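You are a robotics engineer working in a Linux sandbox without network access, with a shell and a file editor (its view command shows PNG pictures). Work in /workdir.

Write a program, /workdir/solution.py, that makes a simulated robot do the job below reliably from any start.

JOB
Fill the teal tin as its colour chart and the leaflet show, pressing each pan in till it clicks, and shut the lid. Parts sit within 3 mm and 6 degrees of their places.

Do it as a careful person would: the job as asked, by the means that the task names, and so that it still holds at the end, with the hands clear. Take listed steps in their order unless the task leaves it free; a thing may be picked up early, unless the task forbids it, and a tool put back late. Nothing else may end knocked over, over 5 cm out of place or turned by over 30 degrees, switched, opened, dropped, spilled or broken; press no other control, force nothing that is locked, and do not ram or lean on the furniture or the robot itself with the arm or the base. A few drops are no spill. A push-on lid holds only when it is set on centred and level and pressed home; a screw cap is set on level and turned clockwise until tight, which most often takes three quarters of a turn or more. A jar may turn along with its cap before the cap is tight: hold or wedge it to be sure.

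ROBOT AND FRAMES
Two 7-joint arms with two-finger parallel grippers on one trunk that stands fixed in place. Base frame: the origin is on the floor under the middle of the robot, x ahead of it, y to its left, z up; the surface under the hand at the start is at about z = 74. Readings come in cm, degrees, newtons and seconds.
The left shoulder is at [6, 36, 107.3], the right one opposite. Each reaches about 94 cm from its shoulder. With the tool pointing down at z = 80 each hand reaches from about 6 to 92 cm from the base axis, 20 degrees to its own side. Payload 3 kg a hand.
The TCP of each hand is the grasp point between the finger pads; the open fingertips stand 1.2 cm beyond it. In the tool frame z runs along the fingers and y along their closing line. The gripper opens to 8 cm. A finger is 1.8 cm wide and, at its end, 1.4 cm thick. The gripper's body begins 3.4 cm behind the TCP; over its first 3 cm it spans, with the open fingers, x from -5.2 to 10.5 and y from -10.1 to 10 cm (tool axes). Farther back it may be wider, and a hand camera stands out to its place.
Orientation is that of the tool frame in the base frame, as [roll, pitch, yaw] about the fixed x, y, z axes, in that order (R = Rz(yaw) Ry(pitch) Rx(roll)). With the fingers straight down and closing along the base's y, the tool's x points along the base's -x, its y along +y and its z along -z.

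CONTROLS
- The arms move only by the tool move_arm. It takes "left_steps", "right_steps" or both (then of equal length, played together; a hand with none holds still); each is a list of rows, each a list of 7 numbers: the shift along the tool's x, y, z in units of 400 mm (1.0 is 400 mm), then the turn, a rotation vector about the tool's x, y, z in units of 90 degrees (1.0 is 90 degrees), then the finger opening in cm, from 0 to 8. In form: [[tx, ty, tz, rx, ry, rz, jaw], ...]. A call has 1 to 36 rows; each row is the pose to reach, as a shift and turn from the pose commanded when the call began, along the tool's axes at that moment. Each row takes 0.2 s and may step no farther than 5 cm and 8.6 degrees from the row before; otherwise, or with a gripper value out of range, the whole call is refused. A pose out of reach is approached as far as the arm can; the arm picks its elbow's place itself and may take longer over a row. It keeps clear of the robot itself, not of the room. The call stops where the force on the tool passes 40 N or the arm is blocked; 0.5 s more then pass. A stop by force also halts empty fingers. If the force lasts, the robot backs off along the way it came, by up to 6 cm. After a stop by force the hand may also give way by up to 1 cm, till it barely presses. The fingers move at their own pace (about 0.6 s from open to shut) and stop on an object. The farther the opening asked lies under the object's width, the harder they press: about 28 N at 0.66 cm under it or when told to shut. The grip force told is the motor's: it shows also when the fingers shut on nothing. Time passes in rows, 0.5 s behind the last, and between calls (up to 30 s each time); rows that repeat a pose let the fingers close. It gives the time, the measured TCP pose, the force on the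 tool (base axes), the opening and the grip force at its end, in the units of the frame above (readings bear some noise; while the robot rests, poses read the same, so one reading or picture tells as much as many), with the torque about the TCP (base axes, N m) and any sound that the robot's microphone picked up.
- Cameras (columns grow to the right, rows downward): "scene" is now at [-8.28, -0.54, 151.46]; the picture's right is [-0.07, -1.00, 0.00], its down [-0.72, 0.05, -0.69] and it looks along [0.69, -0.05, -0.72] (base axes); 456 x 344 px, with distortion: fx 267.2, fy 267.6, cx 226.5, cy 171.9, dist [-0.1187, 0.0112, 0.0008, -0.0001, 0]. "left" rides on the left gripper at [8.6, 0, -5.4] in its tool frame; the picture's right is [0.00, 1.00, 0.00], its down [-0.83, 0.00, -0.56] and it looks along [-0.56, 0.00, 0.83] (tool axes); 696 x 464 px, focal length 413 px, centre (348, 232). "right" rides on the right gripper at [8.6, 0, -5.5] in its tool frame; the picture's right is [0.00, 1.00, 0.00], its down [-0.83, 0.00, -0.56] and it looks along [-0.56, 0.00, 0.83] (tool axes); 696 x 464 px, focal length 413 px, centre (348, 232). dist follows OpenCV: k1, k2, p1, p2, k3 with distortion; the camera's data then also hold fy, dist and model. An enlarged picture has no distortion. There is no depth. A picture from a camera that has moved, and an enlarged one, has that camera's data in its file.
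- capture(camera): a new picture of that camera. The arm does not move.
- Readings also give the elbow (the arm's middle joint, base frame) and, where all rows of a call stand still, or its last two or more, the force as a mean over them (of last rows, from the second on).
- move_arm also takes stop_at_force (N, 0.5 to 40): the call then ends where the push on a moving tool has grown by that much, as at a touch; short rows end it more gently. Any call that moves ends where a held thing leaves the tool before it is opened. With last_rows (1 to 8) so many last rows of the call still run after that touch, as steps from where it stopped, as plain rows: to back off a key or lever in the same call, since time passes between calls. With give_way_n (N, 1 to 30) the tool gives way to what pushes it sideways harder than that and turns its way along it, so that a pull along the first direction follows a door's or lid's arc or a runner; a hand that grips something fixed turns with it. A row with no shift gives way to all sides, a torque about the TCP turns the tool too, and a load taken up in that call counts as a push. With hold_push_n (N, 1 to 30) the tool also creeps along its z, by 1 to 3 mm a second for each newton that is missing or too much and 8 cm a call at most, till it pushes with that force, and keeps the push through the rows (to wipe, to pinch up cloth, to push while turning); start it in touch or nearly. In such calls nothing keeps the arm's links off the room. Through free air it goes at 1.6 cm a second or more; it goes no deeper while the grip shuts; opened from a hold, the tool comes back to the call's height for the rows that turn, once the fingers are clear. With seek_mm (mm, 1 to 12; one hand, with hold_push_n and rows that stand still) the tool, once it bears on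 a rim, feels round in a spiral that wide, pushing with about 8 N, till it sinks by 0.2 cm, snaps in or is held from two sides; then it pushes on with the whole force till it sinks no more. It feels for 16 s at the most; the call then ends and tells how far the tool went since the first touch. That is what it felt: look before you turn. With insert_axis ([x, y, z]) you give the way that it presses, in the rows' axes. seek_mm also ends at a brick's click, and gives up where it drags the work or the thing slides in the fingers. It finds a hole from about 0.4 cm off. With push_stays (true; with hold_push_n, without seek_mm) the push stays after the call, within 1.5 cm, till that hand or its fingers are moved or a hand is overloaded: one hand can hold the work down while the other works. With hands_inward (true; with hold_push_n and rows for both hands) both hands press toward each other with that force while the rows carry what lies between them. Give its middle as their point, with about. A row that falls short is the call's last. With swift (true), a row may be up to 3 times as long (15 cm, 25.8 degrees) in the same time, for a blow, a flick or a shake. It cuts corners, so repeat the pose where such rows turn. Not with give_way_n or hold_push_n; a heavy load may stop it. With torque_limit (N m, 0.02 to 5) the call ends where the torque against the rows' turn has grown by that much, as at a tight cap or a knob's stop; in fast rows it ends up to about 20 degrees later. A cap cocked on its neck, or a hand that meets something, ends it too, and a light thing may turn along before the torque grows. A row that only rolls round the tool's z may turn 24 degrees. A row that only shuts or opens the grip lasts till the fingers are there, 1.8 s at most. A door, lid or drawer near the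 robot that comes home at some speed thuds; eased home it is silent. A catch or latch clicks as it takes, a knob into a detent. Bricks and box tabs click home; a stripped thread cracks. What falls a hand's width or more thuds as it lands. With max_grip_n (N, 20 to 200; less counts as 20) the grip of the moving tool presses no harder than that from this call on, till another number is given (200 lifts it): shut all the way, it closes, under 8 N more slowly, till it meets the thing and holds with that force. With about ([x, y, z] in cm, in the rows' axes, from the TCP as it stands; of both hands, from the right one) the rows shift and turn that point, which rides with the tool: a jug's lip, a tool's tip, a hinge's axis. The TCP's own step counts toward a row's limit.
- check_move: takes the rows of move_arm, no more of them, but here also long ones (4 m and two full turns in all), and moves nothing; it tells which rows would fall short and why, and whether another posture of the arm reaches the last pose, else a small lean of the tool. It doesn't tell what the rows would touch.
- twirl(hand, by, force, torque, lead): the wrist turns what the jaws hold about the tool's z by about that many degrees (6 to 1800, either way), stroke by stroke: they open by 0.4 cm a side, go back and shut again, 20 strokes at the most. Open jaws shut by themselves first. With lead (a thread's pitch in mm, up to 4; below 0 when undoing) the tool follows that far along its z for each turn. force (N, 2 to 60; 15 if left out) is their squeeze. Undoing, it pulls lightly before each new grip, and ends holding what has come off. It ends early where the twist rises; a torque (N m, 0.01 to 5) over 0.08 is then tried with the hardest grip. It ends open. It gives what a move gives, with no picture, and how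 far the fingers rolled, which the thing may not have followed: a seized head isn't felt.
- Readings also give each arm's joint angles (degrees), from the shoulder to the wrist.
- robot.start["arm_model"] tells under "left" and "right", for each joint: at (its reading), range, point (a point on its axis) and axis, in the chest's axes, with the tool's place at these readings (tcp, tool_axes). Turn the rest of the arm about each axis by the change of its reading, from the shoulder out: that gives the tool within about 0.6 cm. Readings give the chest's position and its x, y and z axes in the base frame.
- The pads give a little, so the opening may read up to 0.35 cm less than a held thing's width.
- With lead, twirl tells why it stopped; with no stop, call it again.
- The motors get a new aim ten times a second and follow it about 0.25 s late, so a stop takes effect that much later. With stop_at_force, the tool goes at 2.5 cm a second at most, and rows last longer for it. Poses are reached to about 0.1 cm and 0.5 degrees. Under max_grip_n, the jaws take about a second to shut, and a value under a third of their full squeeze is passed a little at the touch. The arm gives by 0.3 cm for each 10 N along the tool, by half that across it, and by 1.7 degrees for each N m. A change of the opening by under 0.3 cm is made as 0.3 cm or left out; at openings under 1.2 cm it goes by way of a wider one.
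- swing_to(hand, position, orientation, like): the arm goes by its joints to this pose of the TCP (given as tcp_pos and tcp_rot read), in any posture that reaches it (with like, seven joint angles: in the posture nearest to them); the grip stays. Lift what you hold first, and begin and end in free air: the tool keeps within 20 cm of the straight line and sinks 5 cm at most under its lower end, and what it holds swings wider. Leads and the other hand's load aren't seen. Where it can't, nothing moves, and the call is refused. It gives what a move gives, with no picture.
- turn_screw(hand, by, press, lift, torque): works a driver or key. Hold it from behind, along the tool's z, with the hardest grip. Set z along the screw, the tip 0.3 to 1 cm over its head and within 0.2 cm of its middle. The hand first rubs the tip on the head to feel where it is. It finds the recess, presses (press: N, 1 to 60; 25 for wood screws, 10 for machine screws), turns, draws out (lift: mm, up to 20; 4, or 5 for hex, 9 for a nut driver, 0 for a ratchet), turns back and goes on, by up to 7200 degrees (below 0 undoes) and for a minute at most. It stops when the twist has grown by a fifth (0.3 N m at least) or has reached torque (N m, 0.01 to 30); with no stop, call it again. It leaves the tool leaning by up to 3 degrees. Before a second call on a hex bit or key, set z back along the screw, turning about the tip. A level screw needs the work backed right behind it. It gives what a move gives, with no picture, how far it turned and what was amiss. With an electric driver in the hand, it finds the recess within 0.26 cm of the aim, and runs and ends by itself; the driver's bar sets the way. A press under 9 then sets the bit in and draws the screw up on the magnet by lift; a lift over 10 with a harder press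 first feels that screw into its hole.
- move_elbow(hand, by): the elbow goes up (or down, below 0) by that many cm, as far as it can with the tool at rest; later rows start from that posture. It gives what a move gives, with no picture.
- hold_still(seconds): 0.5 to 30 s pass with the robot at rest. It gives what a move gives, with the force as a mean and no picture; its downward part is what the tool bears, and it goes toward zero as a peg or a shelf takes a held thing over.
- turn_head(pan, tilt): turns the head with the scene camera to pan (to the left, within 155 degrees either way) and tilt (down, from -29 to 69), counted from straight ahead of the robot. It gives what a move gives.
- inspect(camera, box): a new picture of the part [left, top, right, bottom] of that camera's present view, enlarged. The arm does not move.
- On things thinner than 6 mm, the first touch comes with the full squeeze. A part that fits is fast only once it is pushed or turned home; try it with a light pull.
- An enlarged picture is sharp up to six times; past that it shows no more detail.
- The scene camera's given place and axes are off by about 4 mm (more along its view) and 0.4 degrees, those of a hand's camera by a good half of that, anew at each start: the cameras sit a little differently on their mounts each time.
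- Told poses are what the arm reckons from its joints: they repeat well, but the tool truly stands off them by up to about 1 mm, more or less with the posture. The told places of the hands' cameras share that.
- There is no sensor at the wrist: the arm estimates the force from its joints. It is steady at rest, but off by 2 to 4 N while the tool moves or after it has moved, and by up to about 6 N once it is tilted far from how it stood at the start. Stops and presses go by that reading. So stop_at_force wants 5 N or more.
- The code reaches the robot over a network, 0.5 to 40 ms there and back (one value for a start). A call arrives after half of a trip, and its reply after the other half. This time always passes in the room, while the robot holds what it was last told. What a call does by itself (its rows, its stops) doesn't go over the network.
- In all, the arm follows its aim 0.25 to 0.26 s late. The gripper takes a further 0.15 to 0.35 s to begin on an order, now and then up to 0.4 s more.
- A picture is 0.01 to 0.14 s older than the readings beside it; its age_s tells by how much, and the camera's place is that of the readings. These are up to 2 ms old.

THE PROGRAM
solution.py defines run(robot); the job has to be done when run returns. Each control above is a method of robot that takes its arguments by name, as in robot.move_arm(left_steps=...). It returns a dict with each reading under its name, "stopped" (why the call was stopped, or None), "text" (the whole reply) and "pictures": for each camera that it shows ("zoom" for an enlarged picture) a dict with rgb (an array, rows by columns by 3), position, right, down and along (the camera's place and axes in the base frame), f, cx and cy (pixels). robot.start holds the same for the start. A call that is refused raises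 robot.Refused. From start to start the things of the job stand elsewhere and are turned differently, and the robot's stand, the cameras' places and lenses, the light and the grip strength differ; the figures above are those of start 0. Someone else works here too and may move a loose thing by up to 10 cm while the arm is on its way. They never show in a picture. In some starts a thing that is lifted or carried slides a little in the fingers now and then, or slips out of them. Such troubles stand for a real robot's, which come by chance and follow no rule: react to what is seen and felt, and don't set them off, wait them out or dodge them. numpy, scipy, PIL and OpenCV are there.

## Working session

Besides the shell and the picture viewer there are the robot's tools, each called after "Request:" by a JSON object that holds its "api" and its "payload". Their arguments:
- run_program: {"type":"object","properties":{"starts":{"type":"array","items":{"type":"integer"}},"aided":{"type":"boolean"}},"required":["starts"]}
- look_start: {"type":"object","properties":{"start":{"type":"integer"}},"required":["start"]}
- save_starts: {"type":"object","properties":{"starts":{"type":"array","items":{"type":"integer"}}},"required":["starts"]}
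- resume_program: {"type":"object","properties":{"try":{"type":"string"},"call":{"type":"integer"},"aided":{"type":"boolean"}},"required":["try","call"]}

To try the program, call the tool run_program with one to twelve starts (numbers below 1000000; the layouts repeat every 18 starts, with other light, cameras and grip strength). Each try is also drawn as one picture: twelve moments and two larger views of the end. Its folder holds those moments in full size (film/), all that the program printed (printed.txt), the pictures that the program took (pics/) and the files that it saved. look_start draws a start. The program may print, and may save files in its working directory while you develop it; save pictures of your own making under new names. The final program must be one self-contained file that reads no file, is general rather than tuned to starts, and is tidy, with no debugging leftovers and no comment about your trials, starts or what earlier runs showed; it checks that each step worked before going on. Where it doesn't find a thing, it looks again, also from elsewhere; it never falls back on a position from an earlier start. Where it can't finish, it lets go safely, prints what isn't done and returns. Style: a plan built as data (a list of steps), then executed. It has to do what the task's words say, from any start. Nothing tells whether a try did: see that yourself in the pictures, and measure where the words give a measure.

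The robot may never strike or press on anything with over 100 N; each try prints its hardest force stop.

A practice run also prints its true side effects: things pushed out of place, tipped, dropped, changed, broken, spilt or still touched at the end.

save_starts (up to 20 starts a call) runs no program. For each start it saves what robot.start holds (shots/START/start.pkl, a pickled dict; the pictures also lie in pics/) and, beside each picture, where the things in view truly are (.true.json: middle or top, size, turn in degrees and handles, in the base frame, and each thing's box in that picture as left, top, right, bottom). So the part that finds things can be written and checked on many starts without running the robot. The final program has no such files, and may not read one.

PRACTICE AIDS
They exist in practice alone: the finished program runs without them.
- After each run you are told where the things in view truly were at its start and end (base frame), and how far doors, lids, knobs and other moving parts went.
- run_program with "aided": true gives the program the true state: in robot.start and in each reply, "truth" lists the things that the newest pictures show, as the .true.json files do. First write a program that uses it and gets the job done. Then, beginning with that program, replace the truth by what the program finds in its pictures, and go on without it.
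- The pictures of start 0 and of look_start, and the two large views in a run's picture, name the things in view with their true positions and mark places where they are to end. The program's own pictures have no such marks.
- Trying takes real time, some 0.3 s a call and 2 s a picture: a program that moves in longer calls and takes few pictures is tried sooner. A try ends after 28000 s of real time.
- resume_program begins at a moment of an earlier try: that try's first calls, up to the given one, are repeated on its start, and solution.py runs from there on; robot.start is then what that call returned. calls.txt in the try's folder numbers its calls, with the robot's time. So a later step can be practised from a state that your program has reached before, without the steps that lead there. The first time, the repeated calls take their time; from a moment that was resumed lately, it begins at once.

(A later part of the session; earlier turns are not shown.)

View /tmp/m.png

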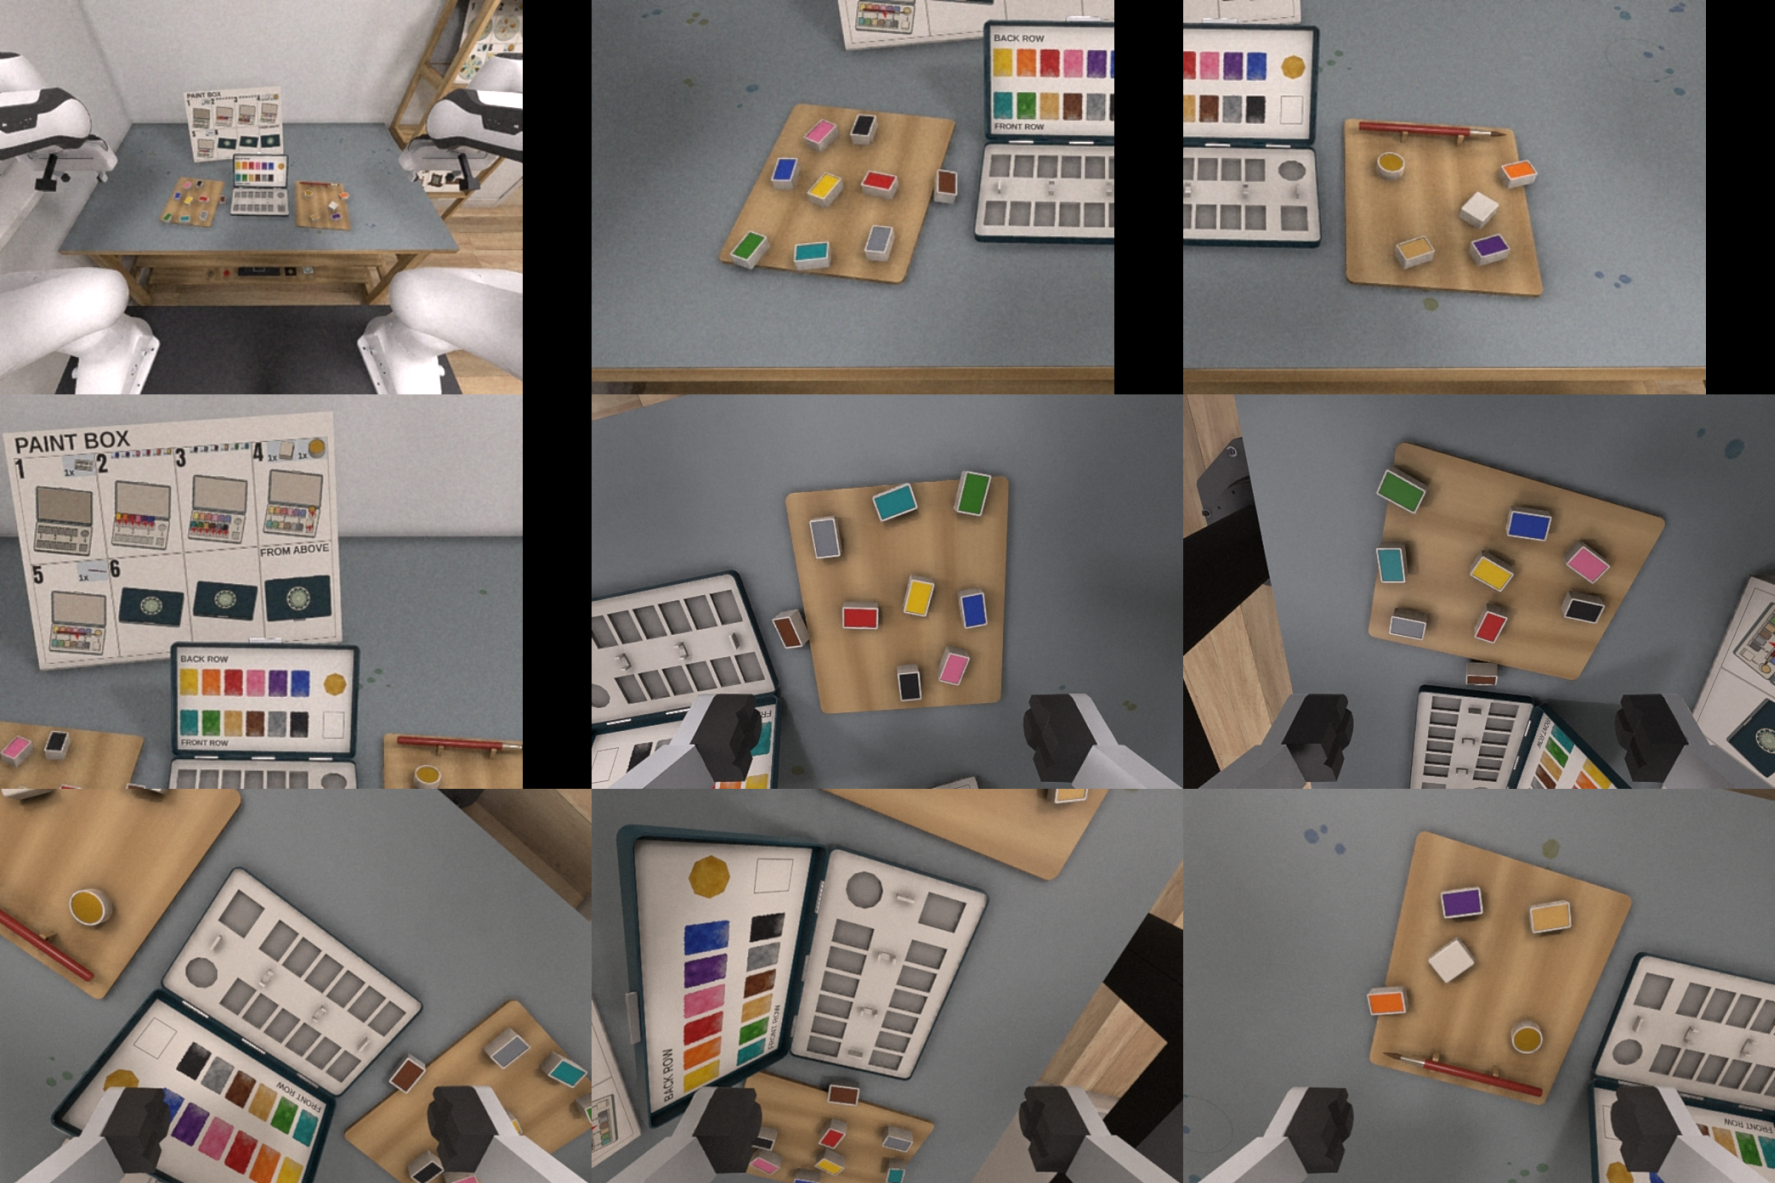

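Request:
{"api": "run_program", "payload": {"starts": [18,20,21,22,23,24,25,26,27], "aided": true}}

```text
start 18: the program ran to its end; ended at 34 s after 49 calls; force stops 0; side effects: none; picture: runs/010_start18/film.png
truly, at the start (base frame, cm): teal tin middle [66.1, -6.3, 74.8], turned -83.0 degrees; white eraser middle [61.5, -36.1, 75.4], turned 149.0 degrees; travel brush middle [75.6, -30.5, 76.2], turned -90.0 degrees; large green pan middle [58.2, 27.9, 75.4], turned -89.0 degrees; large red pan middle [55.9, 24.4, 75.4], turned -93.0 degrees; large grey pan middle [55.3, 13.9, 75.4], turned -136.0 degrees; large blue pan middle [55.5, 20.3, 75.4], turned -72.0 degrees; large yellow pan middle [68.6, 20.1, 75.4], turned 144.0 degrees; large brown pan middle [67.9, 26.3, 75.4], turned 121.0 degrees; large pink pan middle [62.7, 15.1, 75.4], turned -23.0 degrees; large black pan middle [76.4, 23.0, 75.4], turned -91.0 degrees; large teal pan middle [70.8, 11.4, 75.4], turned -77.0 degrees; large purple pan middle [69.5, -33.7, 75.4], turned -167.0 degrees; large beige pan middle [55.9, -29.0, 75.4], turned 6.0 degrees; large orange pan middle [65.7, -42.1, 75.1], turned 37.0 degrees; round gold pan middle [63.5, -21.9, 75.4], turned -114.0 degrees
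truly, at the end (base frame, cm): teal tin middle [66.1, -6.3, 74.8], turned -83.0 degrees; white eraser middle [61.5, -36.1, 75.4], turned 149.0 degrees; travel brush middle [75.6, -30.5, 76.2], turned -90.0 degrees; large green pan middle [58.2, 27.9, 75.4], turned -89.0 degrees; large red pan middle [55.9, 24.4, 75.4], turned -93.0 degrees; large grey pan middle [55.3, 13.9, 75.4], turned -136.0 degrees; large blue pan middle [55.5, 20.3, 75.4], turned -72.0 degrees; large yellow pan middle [68.6, 20.1, 75.4], turned 144.0 degrees; large brown pan middle [67.9, 26.3, 75.4], turned 121.0 degrees; large pink pan middle [62.7, 15.1, 75.4], turned -23.0 degrees; large black pan middle [76.4, 23.0, 75.4], turned -91.0 degrees; large teal pan middle [70.8, 11.4, 75.4], turned -77.0 degrees; large purple pan middle [69.5, -33.7, 75.4], turned -167.0 degrees; large beige pan middle [55.9, -29.0, 75.4], turned 6.0 degrees; large orange pan middle [65.7, -42.1, 75.1], turned 37.0 degrees; round gold pan middle [63.5, -21.9, 75.4], turned -114.0 degrees

start 20: the program ran to its end; ended at 36 s after 49 calls; force stops 0; side effects: none; picture: runs/010_start20/film.png
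truly, at the start (base frame, cm): teal tin middle [78.9, -17.7, 74.8], turned 163.0 degrees; white eraser middle [76.0, -51.2, 75.2], turned 37.0 degrees; travel brush middle [85.6, -40.5, 76.2], turned -90.0 degrees; large green pan middle [68.3, 16.1, 75.4], turned -86.0 degrees; large red pan middle [66.1, 9.9, 75.4], turned 174.0 degrees; large grey pan middle [84.2, -1.2, 75.2], turned 95.0 degrees; large blue pan middle [78.9, 18.9, 75.4], turned 16.0 degrees; large yellow pan middle [73.8, 19.3, 75.4], turned -163.0 degrees; large brown pan middle [76.3, 2.9, 75.4], turned -86.0 degrees; large pink pan middle [84.4, 19.9, 75.3], turned -118.0 degrees; large black pan middle [83.1, 8.0, 75.4], turned 152.0 degrees; large teal pan middle [80.3, 13.9, 75.4], turned -99.0 degrees; large purple pan middle [70.1, -45.9, 75.4], turned -127.0 degrees; large beige pan middle [81.1, -36.2, 75.4], turned 75.0 degrees; large orange pan middle [67.7, -51.4, 75.2], turned -145.0 degrees; round gold pan middle [70.6, -40.3, 75.4], turned -67.0 degrees
truly, at the end (base frame, cm): teal tin middle [78.9, -17.7, 74.8], turned 163.0 degrees; white eraser middle [76.0, -51.2, 75.2], turned 37.0 degrees; travel brush middle [85.6, -40.5, 76.2], turned -90.0 degrees; large green pan middle [68.3, 16.1, 75.4], turned -86.0 degrees; large red pan middle [66.1, 9.9, 75.4], turned 174.0 degrees; large grey pan middle [84.2, -1.2, 75.2], turned 95.0 degrees; large blue pan middle [78.9, 18.9, 75.4], turned 16.0 degrees; large yellow pan middle [73.8, 19.3, 75.4], turned -163.0 degrees; large brown pan middle [76.3, 2.9, 75.4], turned -86.0 degrees; large pink pan middle [84.4, 19.9, 75.3], turned -118.0 degrees; large black pan middle [83.1, 8.0, 75.4], turned 152.0 degrees; large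 teal pan middle [80.3, 13.9, 75.4], turned -99.0 degrees; large purple pan middle [70.1, -45.9, 75.4], turned -127.0 degrees; large beige pan middle [81.1, -36.2, 75.4], turned 75.0 degrees; large orange pan middle [67.7, -51.4, 75.2], turned -145.0 degrees; round gold pan middle [70.6, -40.3, 75.4], turned -67.0 degrees

start 21: the program ran to its end; ended at 35 s after 49 calls; force stops 0; side effects: none; picture: runs/010_start21/film.png
truly, at the start (base frame, cm): teal tin middle [64.2, -17.1, 74.8], turned 96.0 degrees; white eraser middle [58.8, -44.8, 75.4], turned 88.0 degrees; travel brush middle [70.6, -40.5, 76.2], turned -90.0 degrees; large green pan middle [53.0, 16.5, 75.4], turned 38.0 degrees; large red pan middle [62.3, -1.4, 75.2], turned -96.0 degrees; large grey pan middle [51.9, -2.2, 75.1], turned 37.0 degrees; large blue pan middle [63.2, 16.1, 75.4], turned -82.0 degrees; large yellow pan middle [55.0, 10.3, 75.4], turned 138.0 degrees; large brown pan middle [69.9, 3.1, 75.4], turned -137.0 degrees; large pink pan middle [72.6, 21.7, 75.1], turned -94.0 degrees; large black pan middle [71.3, 9.6, 75.4], turned -87.0 degrees; large teal pan middle [69.6, -1.9, 75.1], turned -71.0 degrees; large purple pan middle [52.0, -32.9, 75.4], turned -172.0 degrees; large beige pan middle [66.8, -45.1, 75.4], turned 37.0 degrees; large orange pan middle [54.8, -51.8, 74.8], turned -86.0 degrees; round gold pan middle [59.8, -33.4, 75.4], turned 14.0 degrees
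truly, at the end (base frame, cm): teal tin middle [64.2, -17.1, 74.8], turned 96.0 degrees; white eraser middle [58.8, -44.8, 75.4], turned 88.0 degrees; travel brush middle [70.6, -40.5, 76.2], turned -90.0 degrees; large green pan middle [53.0, 16.5, 75.4], turned 38.0 degrees; large red pan middle [62.3, -1.4, 75.2], turned -96.0 degrees; large grey pan middle [51.9, -2.2, 75.1], turned 37.0 degrees; large blue pan middle [63.2, 16.1, 75.4], turned -82.0 degrees; large yellow pan middle [55.0, 10.3, 75.4], turned 138.0 degrees; large brown pan middle [69.9, 3.1, 75.4], turned -137.0 degrees; large pink pan middle [72.6, 21.7, 75.1], turned -94.0 degrees; large black pan middle [71.3, 9.6, 75.4], turned -87.0 degrees; large teal pan middle [69.6, -1.9, 75.1], turned -71.0 degrees; large purple pan middle [52.0, -32.9, 75.4], turned -172.0 degrees; large beige pan middle [66.8, -45.1, 75.4], turned 37.0 degrees; large orange pan middle [54.8, -51.8, 74.8], turned -86.0 degrees; round gold pan middle [59.8, -33.4, 75.4], turned 14.0 degrees

start 22: the program ran to its end; ended at 35 s after 49 calls; force stops 0; side effects: none; picture: runs/010_start22/film.png
truly, at the start (base frame, cm): teal tin middle [62.3, -4.1, 74.8], turned -89.0 degrees; white eraser middle [60.0, -35.7, 75.4], turned -7.0 degrees; travel brush middle [70.6, -30.5, 76.2], turned -90.0 degrees; large green pan middle [52.3, 20.3, 75.4], turned -167.0 degrees; large red pan middle [66.1, 20.9, 75.4], turned -53.0 degrees; large grey pan middle [69.3, 13.3, 75.4], turned 2.0 degrees; large blue pan middle [61.6, 28.7, 75.4], turned -169.0 degrees; large yellow pan middle [51.5, 8.5, 74.8], turned 53.0 degrees; large brown pan middle [61.1, 14.5, 75.4], turned -4.0 degrees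; large pink pan middle [71.0, 26.1, 75.4], turned 18.0 degrees; large black pan middle [65.4, 14.3, 75.4], turned 180.0 degrees; large teal pan middle [58.0, 19.7, 75.4], turned -124.0 degrees; large purple pan middle [51.0, -22.7, 75.4], turned 32.0 degrees; large beige pan middle [54.9, -34.8, 75.4], turned 55.0 degrees; large orange pan middle [53.5, -39.9, 75.4], turned 5.0 degrees; round gold pan middle [64.1, -30.0, 75.4], turned 155.0 degrees
truly, at the end (base frame, cm): teal tin middle [62.3, -4.1, 74.8], turned -89.0 degrees; white eraser middle [60.0, -35.7, 75.4], turned -7.0 degrees; travel brush middle [70.6, -30.5, 76.2], turned -90.0 degrees; large green pan middle [52.3, 20.3, 75.4], turned -167.0 degrees; large red pan middle [66.1, 20.9, 75.4], turned -53.0 degrees; large grey pan middle [69.3, 13.3, 75.4], turned 2.0 degrees; large blue pan middle [61.6, 28.7, 75.4], turned -169.0 degrees; large yellow pan middle [51.5, 8.5, 74.8], turned 53.0 degrees; large brown pan middle [61.1, 14.5, 75.4], turned -4.0 degrees; large pink pan middle [71.0, 26.1, 75.4], turned 18.0 degrees; large black pan middle [65.4, 14.3, 75.4], turned 180.0 degrees; large teal pan middle [58.0, 19.7, 75.4], turned -124.0 degrees; large purple pan middle [51.0, -22.7, 75.4], turned 32.0 degrees; large beige pan middle [54.9, -34.8, 75.4], turned 55.0 degrees; large orange pan middle [53.5, -39.9, 75.4], turned 5.0 degrees; round gold pan middle [64.1, -30.0, 75.4], turned 155.0 degrees

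start 23: the program ran to its end; ended at 36 s after 49 calls; force stops 0; side effects: none; picture: runs/010_start23/film.png
truly, at the start (base frame, cm): teal tin middle [66.2, -11.7, 74.8], turned 4.0 degrees; white eraser middle [64.2, -38.0, 75.4], turned -55.0 degrees; travel brush middle [75.6, -35.5, 76.2], turned -90.0 degrees; large green pan middle [66.3, 8.7, 75.4], turned -77.0 degrees; large red pan middle [69.4, 15.7, 75.4], turned 89.0 degrees; large grey pan middle [58.1, 9.5, 75.4], turned 27.0 degrees; large blue pan middle [66.7, 23.3, 75.4], turned -168.0 degrees; large yellow pan middle [64.8, 4.7, 75.4], turned 99.0 degrees; large brown pan middle [75.9, 5.2, 75.4], turned -132.0 degrees; large pink pan middle [57.8, 24.4, 75.4], turned -126.0 degrees; large black pan middle [60.6, 14.9, 75.4], turned 134.0 degrees; large teal pan middle [71.3, 4.2, 75.3], turned -8.0 degrees; large purple pan middle [61.8, -28.2, 75.4], turned -45.0 degrees; large beige pan middle [57.8, -35.5, 75.4], turned -86.0 degrees; large orange pan middle [65.5, -47.4, 74.8], turned -87.0 degrees; round gold pan middle [70.7, -30.7, 75.4], turned -96.0 degrees
truly, at the end (base frame, cm): teal tin middle [66.2, -11.7, 74.8], turned 4.0 degrees; white eraser middle [64.2, -38.0, 75.4], turned -55.0 degrees; travel brush middle [75.6, -35.5, 76.2], turned -90.0 degrees; large green pan middle [66.3, 8.7, 75.4], turned -77.0 degrees; large red pan middle [69.4, 15.7, 75.4], turned 89.0 degrees; large grey pan middle [58.1, 9.5, 75.4], turned 27.0 degrees; large blue pan middle [66.7, 23.3, 75.4], turned -168.0 degrees; large yellow pan middle [64.8, 4.7, 75.4], turned 99.0 degrees; large brown pan middle [75.9, 5.2, 75.4], turned -132.0 degrees; large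 pink pan middle [57.8, 24.4, 75.4], turned -126.0 degrees; large black pan middle [60.6, 14.9, 75.4], turned 134.0 degrees; large teal pan middle [71.3, 4.2, 75.3], turned -8.0 degrees; large purple pan middle [61.8, -28.2, 75.4], turned -45.0 degrees; large beige pan middle [57.8, -35.5, 75.4], turned -86.0 degrees; large orange pan middle [65.5, -47.4, 74.8], turned -87.0 degrees; round gold pan middle [70.7, -30.7, 75.4], turned -96.0 degrees

start 24: the program ran to its end; ended at 36 s after 49 calls; force stops 0; side effects: none; picture: runs/010_start24/film.png
truly, at the start (base frame, cm): teal tin middle [75.6, -15.6, 74.8], turned -99.0 degrees; white eraser middle [68.1, -51.2, 75.2], turned -143.0 degrees; travel brush middle [80.6, -40.5, 76.2], turned -90.0 degrees; large green pan middle [71.1, 16.9, 75.4], turned -58.0 degrees; large red pan middle [63.1, 11.3, 75.4], turned 25.0 degrees; large grey pan middle [61.6, -1.2, 75.2], turned 34.0 degrees; large blue pan middle [71.8, 8.2, 75.4], turned 18.0 degrees; large yellow pan middle [64.1, 5.1, 75.4], turned 62.0 degrees; large brown pan middle [77.0, 16.9, 75.4], turned 63.0 degrees; large pink pan middle [76.7, 2.0, 75.4], turned 120.0 degrees; large black pan middle [81.8, 9.2, 75.4], turned 6.0 degrees; large teal pan middle [76.2, 11.5, 75.4], turned 14.0 degrees; large purple pan middle [66.1, -32.2, 75.4], turned 72.0 degrees; large beige pan middle [61.0, -37.1, 75.4], turned 80.0 degrees; large orange pan middle [61.7, -52.3, 74.8], turned 79.0 degrees; round gold pan middle [74.5, -39.3, 75.4], turned 2.0 degrees
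truly, at the end (base frame, cm): teal tin middle [75.6, -15.6, 74.8], turned -99.0 degrees; white eraser middle [68.1, -51.2, 75.2], turned -143.0 degrees; travel brush middle [80.6, -40.5, 76.2], turned -90.0 degrees; large green pan middle [71.1, 16.9, 75.4], turned -58.0 degrees; large red pan middle [63.1, 11.3, 75.4], turned 25.0 degrees; large grey pan middle [61.6, -1.2, 75.2], turned 34.0 degrees; large blue pan middle [71.8, 8.2, 75.4], turned 18.0 degrees; large yellow pan middle [64.1, 5.1, 75.4], turned 62.0 degrees; large brown pan middle [77.0, 16.9, 75.4], turned 63.0 degrees; large pink pan middle [76.7, 2.0, 75.4], turned 120.0 degrees; large black pan middle [81.8, 9.2, 75.4], turned 6.0 degrees; large teal pan middle [76.2, 11.5, 75.4], turned 14.0 degrees; large purple pan middle [66.1, -32.2, 75.4], turned 72.0 degrees; large beige pan middle [61.0, -37.1, 75.4], turned 80.0 degrees; large orange pan middle [61.7, -52.3, 74.8], turned 79.0 degrees; round gold pan middle [74.5, -39.3, 75.4], turned 2.0 degrees

start 25: the program ran to its end; ended at 34 s after 49 calls; force stops 0; side effects: none; picture: runs/010_start25/film.png
truly, at the start (base frame, cm): teal tin middle [57.3, -15.5, 74.8], turned -90.0 degrees; white eraser middle [58.0, -42.3, 75.4], turned -42.0 degrees; travel brush middle [65.6, -40.5, 76.2], turned -90.0 degrees; large green pan middle [48.2, 16.5, 75.4], turned -86.0 degrees; large red pan middle [55.8, 8.3, 75.4], turned 49.0 degrees; large grey pan middle [50.5, 7.2, 75.4], turned 101.0 degrees; large blue pan middle [62.4, 12.3, 75.4], turned 66.0 degrees; large yellow pan middle [59.9, -1.4, 75.1], turned 73.0 degrees; large brown pan middle [56.1, 3.3, 75.4], turned -86.0 degrees; large pink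 pan middle [64.6, 18.7, 75.4], turned 131.0 degrees; large black pan middle [62.0, 7.4, 75.4], turned -88.0 degrees; large teal pan middle [64.1, 3.2, 75.4], turned -83.0 degrees; large purple pan middle [50.9, -35.7, 75.4], turned -45.0 degrees; large beige pan middle [50.9, -41.3, 75.4], turned -34.0 degrees; large orange pan middle [43.8, -48.6, 75.3], turned 79.0 degrees; round gold pan middle [59.9, -30.1, 75.3], turned -128.0 degrees
truly, at the end (base frame, cm): teal tin middle [57.3, -15.5, 74.8], turned -90.0 degrees; white eraser middle [58.0, -42.3, 75.4], turned -42.0 degrees; travel brush middle [65.6, -40.5, 76.2], turned -90.0 degrees; large green pan middle [48.2, 16.5, 75.4], turned -86.0 degrees; large red pan middle [55.8, 8.3, 75.4], turned 49.0 degrees; large grey pan middle [50.5, 7.2, 75.4], turned 101.0 degrees; large blue pan middle [62.4, 12.3, 75.4], turned 66.0 degrees; large yellow pan middle [59.9, -1.4, 75.1], turned 73.0 degrees; large brown pan middle [56.1, 3.3, 75.4], turned -86.0 degrees; large pink pan middle [64.6, 18.7, 75.4], turned 131.0 degrees; large black pan middle [62.0, 7.4, 75.4], turned -88.0 degrees; large teal pan middle [64.1, 3.2, 75.4], turned -83.0 degrees; large purple pan middle [50.9, -35.7, 75.4], turned -45.0 degrees; large beige pan middle [50.9, -41.3, 75.4], turned -34.0 degrees; large orange pan middle [43.8, -48.6, 75.3], turned 79.0 degrees; round gold pan middle [59.9, -30.1, 75.3], turned -128.0 degrees

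start 26: the program ran to its end; ended at 34 s after 49 calls; force stops 0; side effects: none; picture: runs/010_start26/film.png
truly, at the start (base frame, cm): teal tin middle [67.3, -5.5, 74.8], turned -90.0 degrees; white eraser middle [67.8, -40.8, 75.3], turned 13.0 degrees; travel brush middle [75.6, -30.5, 76.2], turned -90.0 degrees; large green pan middle [55.3, 28.1, 75.4], turned 47.0 degrees; large red pan middle [60.8, 20.3, 75.4], turned -100.0 degrees; large grey pan middle [56.3, 8.6, 75.2], turned 25.0 degrees; large blue pan middle [61.0, 25.5, 75.4], turned -60.0 degrees; large yellow pan middle [68.2, 27.3, 75.4], turned -144.0 degrees; large brown pan middle [66.6, 14.8, 75.4], turned 81.0 degrees; large pink pan middle [73.5, 19.2, 75.4], turned -119.0 degrees; large black pan middle [59.0, 15.7, 75.4], turned 102.0 degrees; large teal pan middle [72.0, 12.4, 75.4], turned 113.0 degrees; large purple pan middle [57.4, -30.6, 75.4], turned 167.0 degrees; large beige pan middle [70.8, -20.1, 75.3], turned -111.0 degrees; large orange pan middle [60.6, -39.3, 75.4], turned 98.0 degrees; round gold pan middle [69.5, -29.5, 75.4], turned -7.0 degrees
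truly, at the end (base frame, cm): teal tin middle [67.3, -5.5, 74.8], turned -90.0 degrees; white eraser middle [67.8, -40.8, 75.3], turned 13.0 degrees; travel brush middle [75.6, -30.5, 76.2], turned -90.0 degrees; large green pan middle [55.3, 28.1, 75.4], turned 47.0 degrees; large red pan middle [60.8, 20.3, 75.4], turned -100.0 degrees; large grey pan middle [56.3, 8.6, 75.2], turned 25.0 degrees; large blue pan middle [61.0, 25.5, 75.4], turned -60.0 degrees; large yellow pan middle [68.2, 27.3, 75.4], turned -144.0 degrees; large brown pan middle [66.6, 14.8, 75.4], turned 81.0 degrees; large pink pan middle [73.5, 19.2, 75.4], turned -119.0 degrees; large black pan middle [59.0, 15.7, 75.4], turned 102.0 degrees; large teal pan middle [72.0, 12.4, 75.4], turned 113.0 degrees; large purple pan middle [57.4, -30.6, 75.4], turned 167.0 degrees; large beige pan middle [70.8, -20.1, 75.3], turned -111.0 degrees; large orange pan middle [60.6, -39.3, 75.4], turned 98.0 degrees; round gold pan middle [69.5, -29.5, 75.4], turned -7.0 degrees

start 27: the program ran to its end; ended at 35 s after 49 calls; force stops 0; side effects: none; picture: runs/010_start27/film.png
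truly, at the start (base frame, cm): teal tin middle [62.3, -10.5, 74.8], turned -90.0 degrees; white eraser middle [56.9, -40.2, 75.4], turned 19.0 degrees; travel brush middle [67.8, -34.4, 76.2], turned -87.0 degrees; large green pan middle [52.5, 22.9, 75.4], turned 121.0 degrees; large red pan middle [55.3, 12.1, 75.4], turned 87.0 degrees; large grey pan middle [52.3, 2.6, 74.8], turned 93.0 degrees; large blue pan middle [55.1, 17.7, 75.4], turned -166.0 degrees; large yellow pan middle [64.8, 13.5, 75.4], turned -96.0 degrees; large brown pan middle [61.1, 4.0, 74.8], turned 43.0 degrees; large pink pan middle [70.2, 23.8, 75.4], turned 83.0 degrees; large black pan middle [71.7, 16.0, 75.4], turned -90.0 degrees; large teal pan middle [58.8, 23.8, 75.4], turned -165.0 degrees; large purple pan middle [59.0, -26.1, 75.4], turned -5.0 degrees; large beige pan middle [53.7, -32.8, 75.4], turned -16.0 degrees; large orange pan middle [64.3, -42.4, 75.4], turned 75.0 degrees; round gold pan middle [63.6, -27.6, 75.4], turned -102.0 degrees
truly, at the end (base frame, cm): teal tin middle [62.3, -10.5, 74.8], turned -90.0 degrees; white eraser middle [56.9, -40.2, 75.4], turned 19.0 degrees; travel brush middle [67.8, -34.4, 76.2], turned -87.0 degrees; large green pan middle [52.5, 22.9, 75.4], turned 121.0 degrees; large red pan middle [55.3, 12.1, 75.4], turned 87.0 degrees; large grey pan middle [52.3, 2.6, 74.8], turned 93.0 degrees; large blue pan middle [55.1, 17.7, 75.4], turned -166.0 degrees; large yellow pan middle [64.8, 13.5, 75.4], turned -96.0 degrees; large brown pan middle [61.1, 4.0, 74.8], turned 43.0 degrees; large pink pan middle [70.2, 23.8, 75.4], turned 83.0 degrees; large black pan middle [71.7, 16.0, 75.4], turned -90.0 degrees; large teal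 pan middle [58.8, 23.8, 75.4], turned -165.0 degrees; large purple pan middle [59.0, -26.1, 75.4], turned -5.0 degrees; large beige pan middle [53.7, -32.8, 75.4], turned -16.0 degrees; large orange pan middle [64.3, -42.4, 75.4], turned 75.0 degrees; round gold pan middle [63.6, -27.6, 75.4], turned -102.0 degrees
```

Request:
{"api": "run_program", "payload": {"starts": [28,29,30,31,32,33,34,35], "aided": true}}

```text
start 28: the program ran to its end; ended at 36 s after 49 calls; force stops 0; side effects: none; picture: runs/011_start28/film.png
truly, at the start (base frame, cm): teal tin middle [70.0, -6.5, 74.8], turned -97.0 degrees; white eraser middle [63.8, -35.5, 75.4], turned -150.0 degrees; travel brush middle [75.6, -30.5, 76.2], turned -90.0 degrees; large green pan middle [60.0, 9.7, 75.4], turned -12.0 degrees; large red pan middle [65.6, 16.6, 75.4], turned -95.0 degrees; large grey pan middle [56.0, 12.5, 75.4], turned 174.0 degrees; large blue pan middle [56.0, 26.0, 75.4], turned 64.0 degrees; large yellow pan middle [69.1, 21.5, 75.4], turned -134.0 degrees; large brown pan middle [66.3, 12.9, 75.4], turned -86.0 degrees; large pink pan middle [75.0, 23.2, 75.4], turned 6.0 degrees; large black pan middle [67.8, 8.5, 75.2], turned 69.0 degrees; large teal pan middle [76.7, 15.1, 75.4], turned 33.0 degrees; large purple pan middle [70.5, -26.1, 75.4], turned 130.0 degrees; large beige pan middle [69.1, -34.0, 75.4], turned 106.0 degrees; large orange pan middle [54.1, -39.3, 75.4], turned 48.0 degrees; round gold pan middle [63.3, -25.6, 75.4], turned 24.0 degrees
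truly, at the end (base frame, cm): teal tin middle [70.0, -6.5, 74.8], turned -97.0 degrees; white eraser middle [63.8, -35.5, 75.4], turned -150.0 degrees; travel brush middle [75.6, -30.5, 76.2], turned -90.0 degrees; large green pan middle [60.0, 9.7, 75.4], turned -12.0 degrees; large red pan middle [65.6, 16.6, 75.4], turned -95.0 degrees; large grey pan middle [56.0, 12.5, 75.4], turned 174.0 degrees; large blue pan middle [56.0, 26.0, 75.4], turned 64.0 degrees; large yellow pan middle [69.1, 21.5, 75.4], turned -134.0 degrees; large brown pan middle [66.3, 12.9, 75.4], turned -86.0 degrees; large pink pan middle [75.0, 23.2, 75.4], turned 6.0 degrees; large black pan middle [67.8, 8.5, 75.2], turned 69.0 degrees; large teal pan middle [76.7, 15.1, 75.4], turned 33.0 degrees; large purple pan middle [70.5, -26.1, 75.4], turned 130.0 degrees; large beige pan middle [69.1, -34.0, 75.4], turned 106.0 degrees; large orange pan middle [54.1, -39.3, 75.4], turned 48.0 degrees; round gold pan middle [63.3, -25.6, 75.4], turned 24.0 degrees

start 29: the program ran to its end; ended at 35 s after 49 calls; force stops 0; side effects: none; picture: runs/011_start29/film.png
truly, at the start (base frame, cm): teal tin middle [69.7, -15.6, 74.8], turned -94.0 degrees; white eraser middle [67.6, -48.0, 75.4], turned -150.0 degrees; travel brush middle [75.6, -40.5, 76.2], turned -90.0 degrees; large green pan middle [58.1, 16.0, 75.4], turned -83.0 degrees; large red pan middle [60.8, 8.8, 75.4], turned 84.0 degrees; large grey pan middle [58.9, 2.8, 75.4], turned -85.0 degrees; large blue pan middle [62.6, 17.3, 75.4], turned 20.0 degrees; large yellow pan middle [65.3, -0.9, 75.2], turned 84.0 degrees; large brown pan middle [68.0, 15.8, 75.4], turned 74.0 degrees;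 large pink pan middle [57.9, -2.3, 75.1], turned 150.0 degrees; large black pan middle [74.5, 10.3, 75.4], turned -85.0 degrees; large teal pan middle [72.3, 0.9, 75.4], turned -81.0 degrees; large purple pan middle [59.4, -35.9, 75.4], turned 67.0 degrees; large beige pan middle [57.8, -40.5, 75.4], turned -86.0 degrees; large orange pan middle [60.5, -51.2, 75.2], turned 77.0 degrees; round gold pan middle [65.5, -34.2, 75.4], turned -171.0 degrees
truly, at the end (base frame, cm): teal tin middle [69.7, -15.6, 74.8], turned -94.0 degrees; white eraser middle [67.6, -48.0, 75.4], turned -150.0 degrees; travel brush middle [75.6, -40.5, 76.2], turned -90.0 degrees; large green pan middle [58.1, 16.0, 75.4], turned -83.0 degrees; large red pan middle [60.8, 8.8, 75.4], turned 84.0 degrees; large grey pan middle [58.9, 2.8, 75.4], turned -85.0 degrees; large blue pan middle [62.6, 17.3, 75.4], turned 20.0 degrees; large yellow pan middle [65.3, -0.9, 75.2], turned 84.0 degrees; large brown pan middle [68.0, 15.8, 75.4], turned 74.0 degrees; large pink pan middle [57.9, -2.3, 75.1], turned 150.0 degrees; large black pan middle [74.5, 10.3, 75.4], turned -85.0 degrees; large teal pan middle [72.3, 0.9, 75.4], turned -81.0 degrees; large purple pan middle [59.4, -35.9, 75.4], turned 67.0 degrees; large beige pan middle [57.8, -40.5, 75.4], turned -86.0 degrees; large orange pan middle [60.5, -51.2, 75.2], turned 77.0 degrees; round gold pan middle [65.5, -34.2, 75.4], turned -171.0 degrees

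start 30: the program ran to its end; ended at 35 s after 49 calls; force stops 0; side effects: none; picture: runs/011_start30/film.png
truly, at the start (base frame, cm): teal tin middle [76.3, -15.9, 74.8], turned -88.0 degrees; white eraser middle [67.7, -49.9, 75.4], turned -71.0 degrees; travel brush middle [80.0, -39.8, 76.2], turned -88.0 degrees; large green pan middle [65.6, 16.2, 75.4], turned -139.0 degrees; large red pan middle [65.8, 7.8, 75.4], turned -179.0 degrees; large grey pan middle [63.3, 2.9, 75.4], turned -88.0 degrees; large blue pan middle [80.1, 9.4, 75.4], turned -92.0 degrees; large yellow pan middle [77.2, 16.5, 75.4], turned -96.0 degrees; large brown pan middle [74.3, 4.7, 75.4], turned -108.0 degrees; large pink pan middle [60.1, 17.3, 75.4], turned 78.0 degrees; large black pan middle [67.4, -0.3, 75.4], turned -1.0 degrees; large teal pan middle [81.7, 1.2, 75.4], turned -24.0 degrees; large purple pan middle [64.6, -28.3, 75.1], turned 95.0 degrees; large beige pan middle [66.3, -39.6, 75.4], turned 145.0 degrees; large orange pan middle [61.0, -51.6, 75.2], turned -148.0 degrees; round gold pan middle [71.8, -38.6, 75.4], turned 129.0 degrees
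truly, at the end (base frame, cm): teal tin middle [76.3, -15.9, 74.8], turned -88.0 degrees; white eraser middle [67.7, -49.9, 75.4], turned -71.0 degrees; travel brush middle [80.0, -39.8, 76.2], turned -88.0 degrees; large green pan middle [65.6, 16.2, 75.4], turned -139.0 degrees; large red pan middle [65.8, 7.8, 75.4], turned -179.0 degrees; large grey pan middle [63.3, 2.9, 75.4], turned -88.0 degrees; large blue pan middle [80.1, 9.4, 75.4], turned -92.0 degrees; large yellow pan middle [77.2, 16.5, 75.4], turned -96.0 degrees; large brown pan middle [74.3, 4.7, 75.4], turned -108.0 degrees; large pink pan middle [60.1, 17.3, 75.4], turned 78.0 degrees; large black pan middle [67.4, -0.3, 75.4], turned -1.0 degrees; large teal pan middle [81.7, 1.2, 75.4], turned -24.0 degrees; large purple pan middle [64.6, -28.3, 75.1], turned 95.0 degrees; large beige pan middle [66.3, -39.6, 75.4], turned 145.0 degrees; large orange pan middle [61.0, -51.6, 75.2], turned -148.0 degrees; round gold pan middle [71.8, -38.6, 75.4], turned 129.0 degrees

start 31: the program ran to its end; ended at 34 s after 49 calls; force stops 0; side effects: none; picture: runs/011_start31/film.png
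truly, at the start (base frame, cm): teal tin middle [75.0, -1.9, 74.8], turned -92.0 degrees; white eraser middle [69.4, -33.6, 75.4], turned 14.0 degrees; travel brush middle [80.6, -25.5, 76.2], turned -90.0 degrees; large green pan middle [61.8, 32.1, 75.4], turned -123.0 degrees; large red pan middle [75.6, 14.6, 75.4], turned -179.0 degrees; large grey pan middle [60.9, 18.7, 75.4], turned -166.0 degrees; large blue pan middle [71.4, 30.9, 75.4], turned -84.0 degrees; large yellow pan middle [75.5, 25.8, 75.4], turned -19.0 degrees; large brown pan middle [67.4, 14.7, 75.4], turned -115.0 degrees; large pink pan middle [80.1, 31.9, 75.4], turned 1.0 degrees; large black pan middle [80.4, 22.3, 75.4], turned -46.0 degrees; large teal pan middle [61.2, 13.2, 75.1], turned -75.0 degrees; large purple pan middle [68.6, -24.5, 75.4], turned -144.0 degrees; large beige pan middle [76.5, -25.2, 75.4], turned -132.0 degrees; large orange pan middle [64.1, -33.6, 75.4], turned -93.0 degrees; round gold pan middle [63.1, -27.6, 75.4], turned -74.0 degrees
truly, at the end (base frame, cm): teal tin middle [75.0, -1.9, 74.8], turned -92.0 degrees; white eraser middle [69.4, -33.6, 75.4], turned 14.0 degrees; travel brush middle [80.6, -25.5, 76.2], turned -90.0 degrees; large green pan middle [61.8, 32.1, 75.4], turned -123.0 degrees; large red pan middle [75.6, 14.6, 75.4], turned -179.0 degrees; large grey pan middle [60.9, 18.7, 75.4], turned -166.0 degrees; large blue pan middle [71.4, 30.9, 75.4], turned -84.0 degrees; large yellow pan middle [75.5, 25.8, 75.4], turned -19.0 degrees; large brown pan middle [67.4, 14.7, 75.4], turned -115.0 degrees; large pink pan middle [80.1, 31.9, 75.4], turned 1.0 degrees; large black pan middle [80.4, 22.3, 75.4], turned -46.0 degrees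; large teal pan middle [61.2, 13.2, 75.1], turned -75.0 degrees; large purple pan middle [68.6, -24.5, 75.4], turned -144.0 degrees; large beige pan middle [76.5, -25.2, 75.4], turned -132.0 degrees; large orange pan middle [64.1, -33.6, 75.4], turned -93.0 degrees; round gold pan middle [63.1, -27.6, 75.4], turned -74.0 degrees

start 32: the program ran to its end; ended at 35 s after 49 calls; force stops 0; side effects: none; picture: runs/011_start32/film.png
truly, at the start (base frame, cm): teal tin middle [57.3, -15.5, 74.8], turned -90.0 degrees; white eraser middle [52.8, -43.4, 75.4], turned 171.0 degrees; travel brush middle [65.2, -41.3, 76.2], turned -94.0 degrees; large green pan middle [46.4, 18.4, 75.4], turned 153.0 degrees; large red pan middle [48.3, 9.5, 75.4], turned -96.0 degrees; large grey pan middle [45.6, 2.8, 75.4], turned -63.0 degrees; large blue pan middle [56.3, 19.2, 75.4], turned -20.0 degrees; large yellow pan middle [52.1, 5.2, 75.4], turned -177.0 degrees; large brown pan middle [66.3, 11.3, 75.4], turned 40.0 degrees; large pink pan middle [61.5, 16.9, 75.4], turned 38.0 degrees; large black pan middle [59.0, -1.5, 75.1], turned 86.0 degrees; large teal pan middle [63.3, 5.0, 75.4], turned 37.0 degrees; large purple pan middle [58.6, -31.0, 75.4], turned 166.0 degrees; large beige pan middle [52.7, -35.9, 75.4], turned -171.0 degrees; large orange pan middle [44.3, -46.5, 75.4], turned 43.0 degrees; round gold pan middle [60.9, -42.2, 75.4], turned 68.0 degrees
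truly, at the end (base frame, cm): teal tin middle [57.3, -15.5, 74.8], turned -90.0 degrees; white eraser middle [52.8, -43.4, 75.4], turned 171.0 degrees; travel brush middle [65.2, -41.3, 76.2], turned -94.0 degrees; large green pan middle [46.4, 18.4, 75.4], turned 153.0 degrees; large red pan middle [48.3, 9.5, 75.4], turned -96.0 degrees; large grey pan middle [45.6, 2.8, 75.4], turned -63.0 degrees; large blue pan middle [56.3, 19.2, 75.4], turned -20.0 degrees; large yellow pan middle [52.1, 5.2, 75.4], turned -177.0 degrees; large brown pan middle [66.3, 11.3, 75.4], turned 40.0 degrees; large pink pan middle [61.5, 16.9, 75.4], turned 38.0 degrees; large black pan middle [59.0, -1.5, 75.1], turned 86.0 degrees; large teal pan middle [63.3, 5.0, 75.4], turned 37.0 degrees; large purple pan middle [58.6, -31.0, 75.4], turned 166.0 degrees; large beige pan middle [52.7, -35.9, 75.4], turned -171.0 degrees; large orange pan middle [44.3, -46.5, 75.4], turned 43.0 degrees; round gold pan middle [60.9, -42.2, 75.4], turned 68.0 degrees

start 33: the program ran to its end; ended at 35 s after 49 calls; force stops 0; side effects: none; picture: runs/011_start33/film.png
truly, at the start (base frame, cm): teal tin middle [82.6, -15.7, 74.8], turned 76.0 degrees; white eraser middle [74.9, -45.4, 75.4], turned -151.0 degrees; travel brush middle [85.6, -40.5, 76.2], turned -90.0 degrees; large green pan middle [70.1, 17.2, 75.4], turned -32.0 degrees; large red pan middle [70.2, 10.0, 75.4], turned 18.0 degrees; large grey pan middle [70.0, 2.8, 75.4], turned 10.0 degrees; large blue pan middle [75.4, 11.4, 75.4], turned -63.0 degrees; large yellow pan middle [81.3, 15.3, 75.4], turned -98.0 degrees; large brown pan middle [74.8, 3.4, 75.4], turned 118.0 degrees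; large pink pan middle [86.6, 16.3, 75.4], turned -9.0 degrees; large black pan middle [84.3, 9.5, 75.4], turned -88.0 degrees; large teal pan middle [84.3, 2.9, 75.4], turned -83.0 degrees; large purple pan middle [68.7, -34.9, 75.4], turned 14.0 degrees; large beige pan middle [79.2, -37.0, 75.4], turned -145.0 degrees; large orange pan middle [62.9, -45.8, 75.1], turned 51.0 degrees; round gold pan middle [75.0, -31.9, 75.4], turned 17.0 degrees
truly, at the end (base frame, cm): teal tin middle [82.6, -15.7, 74.8], turned 76.0 degrees; white eraser middle [74.9, -45.4, 75.4], turned -151.0 degrees; travel brush middle [85.6, -40.5, 76.2], turned -90.0 degrees; large green pan middle [70.1, 17.2, 75.4], turned -32.0 degrees; large red pan middle [70.2, 10.0, 75.4], turned 18.0 degrees; large grey pan middle [70.0, 2.8, 75.4], turned 10.0 degrees; large blue pan middle [75.4, 11.4, 75.4], turned -63.0 degrees; large yellow pan middle [81.3, 15.3, 75.4], turned -98.0 degrees; large brown pan middle [74.8, 3.4, 75.4], turned 118.0 degrees; large pink pan middle [86.6, 16.3, 75.4], turned -9.0 degrees; large black pan middle [84.3, 9.5, 75.4], turned -88.0 degrees; large teal pan middle [84.3, 2.9, 75.4], turned -83.0 degrees; large purple pan middle [68.7, -34.9, 75.4], turned 14.0 degrees; large beige pan middle [79.2, -37.0, 75.4], turned -145.0 degrees; large orange pan middle [62.9, -45.8, 75.1], turned 51.0 degrees; round gold pan middle [75.0, -31.9, 75.4], turned 17.0 degrees

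start 34: the program ran to its end; ended at 35 s after 49 calls; force stops 0; side effects: none; picture: runs/011_start34/film.png
truly, at the start (base frame, cm): teal tin middle [63.6, -10.4, 74.8], turned -91.0 degrees; white eraser middle [59.9, -45.2, 75.4], turned -56.0 degrees; travel brush middle [70.6, -35.5, 76.2], turned -90.0 degrees; large green pan middle [53.3, 18.5, 75.4], turned -18.0 degrees; large red pan middle [53.0, 12.6, 75.4], turned -108.0 degrees; large grey pan middle [51.2, 5.9, 75.4], turned -32.0 degrees; large blue pan middle [49.9, 23.6, 75.4], turned -173.0 degrees; large yellow pan middle [60.7, 20.8, 75.4], turned 96.0 degrees; large brown pan middle [59.6, 2.5, 75.1], turned -85.0 degrees; large pink pan middle [71.5, 22.9, 75.4], turned 110.0 degrees; large black pan middle [63.7, 10.5, 75.4], turned -78.0 degrees; large teal pan middle [69.8, 9.5, 75.4], turned -3.0 degrees; large purple pan middle [51.1, -39.4, 75.4], turned 49.0 degrees; large beige pan middle [54.9, -24.4, 75.1], turned -97.0 degrees; large orange pan middle [54.4, -45.9, 75.3], turned -62.0 degrees; round gold pan middle [63.7, -24.8, 75.2], turned -95.0 degrees
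truly, at the end (base frame, cm): teal tin middle [63.6, -10.4, 74.8], turned -91.0 degrees; white eraser middle [59.9, -45.2, 75.4], turned -56.0 degrees; travel brush middle [70.6, -35.5, 76.2], turned -90.0 degrees; large green pan middle [53.3, 18.5, 75.4], turned -18.0 degrees; large red pan middle [53.0, 12.6, 75.4], turned -108.0 degrees; large grey pan middle [51.2, 5.9, 75.4], turned -32.0 degrees; large blue pan middle [49.9, 23.6, 75.4], turned -173.0 degrees; large yellow pan middle [60.7, 20.8, 75.4], turned 96.0 degrees; large brown pan middle [59.6, 2.5, 75.1], turned -85.0 degrees; large pink pan middle [71.5, 22.9, 75.4], turned 110.0 degrees; large black pan middle [63.7, 10.5, 75.4], turned -78.0 degrees; large teal pan middle [69.8, 9.5, 75.4], turned -3.0 degrees; large purple pan middle [51.1, -39.4, 75.4], turned 49.0 degrees; large beige pan middle [54.9, -24.4, 75.1], turned -97.0 degrees; large orange pan middle [54.4, -45.9, 75.3], turned -62.0 degrees; round gold pan middle [63.7, -24.8, 75.2], turned -95.0 degrees

start 35: the program ran to its end; ended at 35 s after 49 calls; force stops 0; side effects: none; picture: runs/011_start35/film.png
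truly, at the start (base frame, cm): teal tin middle [62.3, -5.5, 74.8], turned -90.0 degrees; white eraser middle [56.4, -40.7, 75.4], turned -168.0 degrees; travel brush middle [70.6, -30.5, 76.2], turned -90.0 degrees; large green pan middle [52.8, 25.4, 75.4], turned -81.0 degrees; large red pan middle [52.7, 19.5, 75.4], turned -68.0 degrees; large grey pan middle [55.1, 10.0, 75.4], turned 1.0 degrees; large blue pan middle [60.8, 27.5, 75.4], turned -6.0 degrees; large yellow pan middle [61.3, 19.5, 75.4], turned -88.0 degrees; large brown pan middle [64.8, 9.0, 75.2], turned -160.0 degrees; large pink pan middle [66.2, 24.9, 75.4], turned -44.0 degrees; large black pan middle [67.2, 19.3, 75.4], turned 32.0 degrees; large teal pan middle [70.1, 8.4, 74.8], turned 78.0 degrees; large purple pan middle [64.9, -19.7, 75.2], turned -102.0 degrees; large beige pan middle [51.2, -27.6, 75.4], turned 33.0 degrees; large orange pan middle [51.1, -40.8, 75.3], turned 151.0 degrees; round gold pan middle [63.6, -25.2, 75.4], turned -33.0 degrees
truly, at the end (base frame, cm): teal tin middle [62.3, -5.5, 74.8], turned -90.0 degrees; white eraser middle [56.4, -40.7, 75.4], turned -168.0 degrees; travel brush middle [70.6, -30.5, 76.2], turned -90.0 degrees; large green pan middle [52.8, 25.4, 75.4], turned -81.0 degrees; large red pan middle [52.7, 19.5, 75.4], turned -68.0 degrees; large grey pan middle [55.1, 10.0, 75.4], turned 1.0 degrees; large blue pan middle [60.8, 27.5, 75.4], turned -6.0 degrees; large yellow pan middle [61.3, 19.5, 75.4], turned -88.0 degrees; large brown pan middle [64.8, 9.0, 75.2], turned -160.0 degrees; large pink pan middle [66.2, 24.9, 75.4], turned -44.0 degrees; large black pan middle [67.2, 19.3, 75.4], turned 32.0 degrees; large teal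 pan middle [70.1, 8.4, 74.8], turned 78.0 degrees; large purple pan middle [64.9, -19.7, 75.2], turned -102.0 degrees; large beige pan middle [51.2, -27.6, 75.4], turned 33.0 degrees; large orange pan middle [51.1, -40.8, 75.3], turned 151.0 degrees; round gold pan middle [63.6, -25.2, 75.4], turned -33.0 degrees
```

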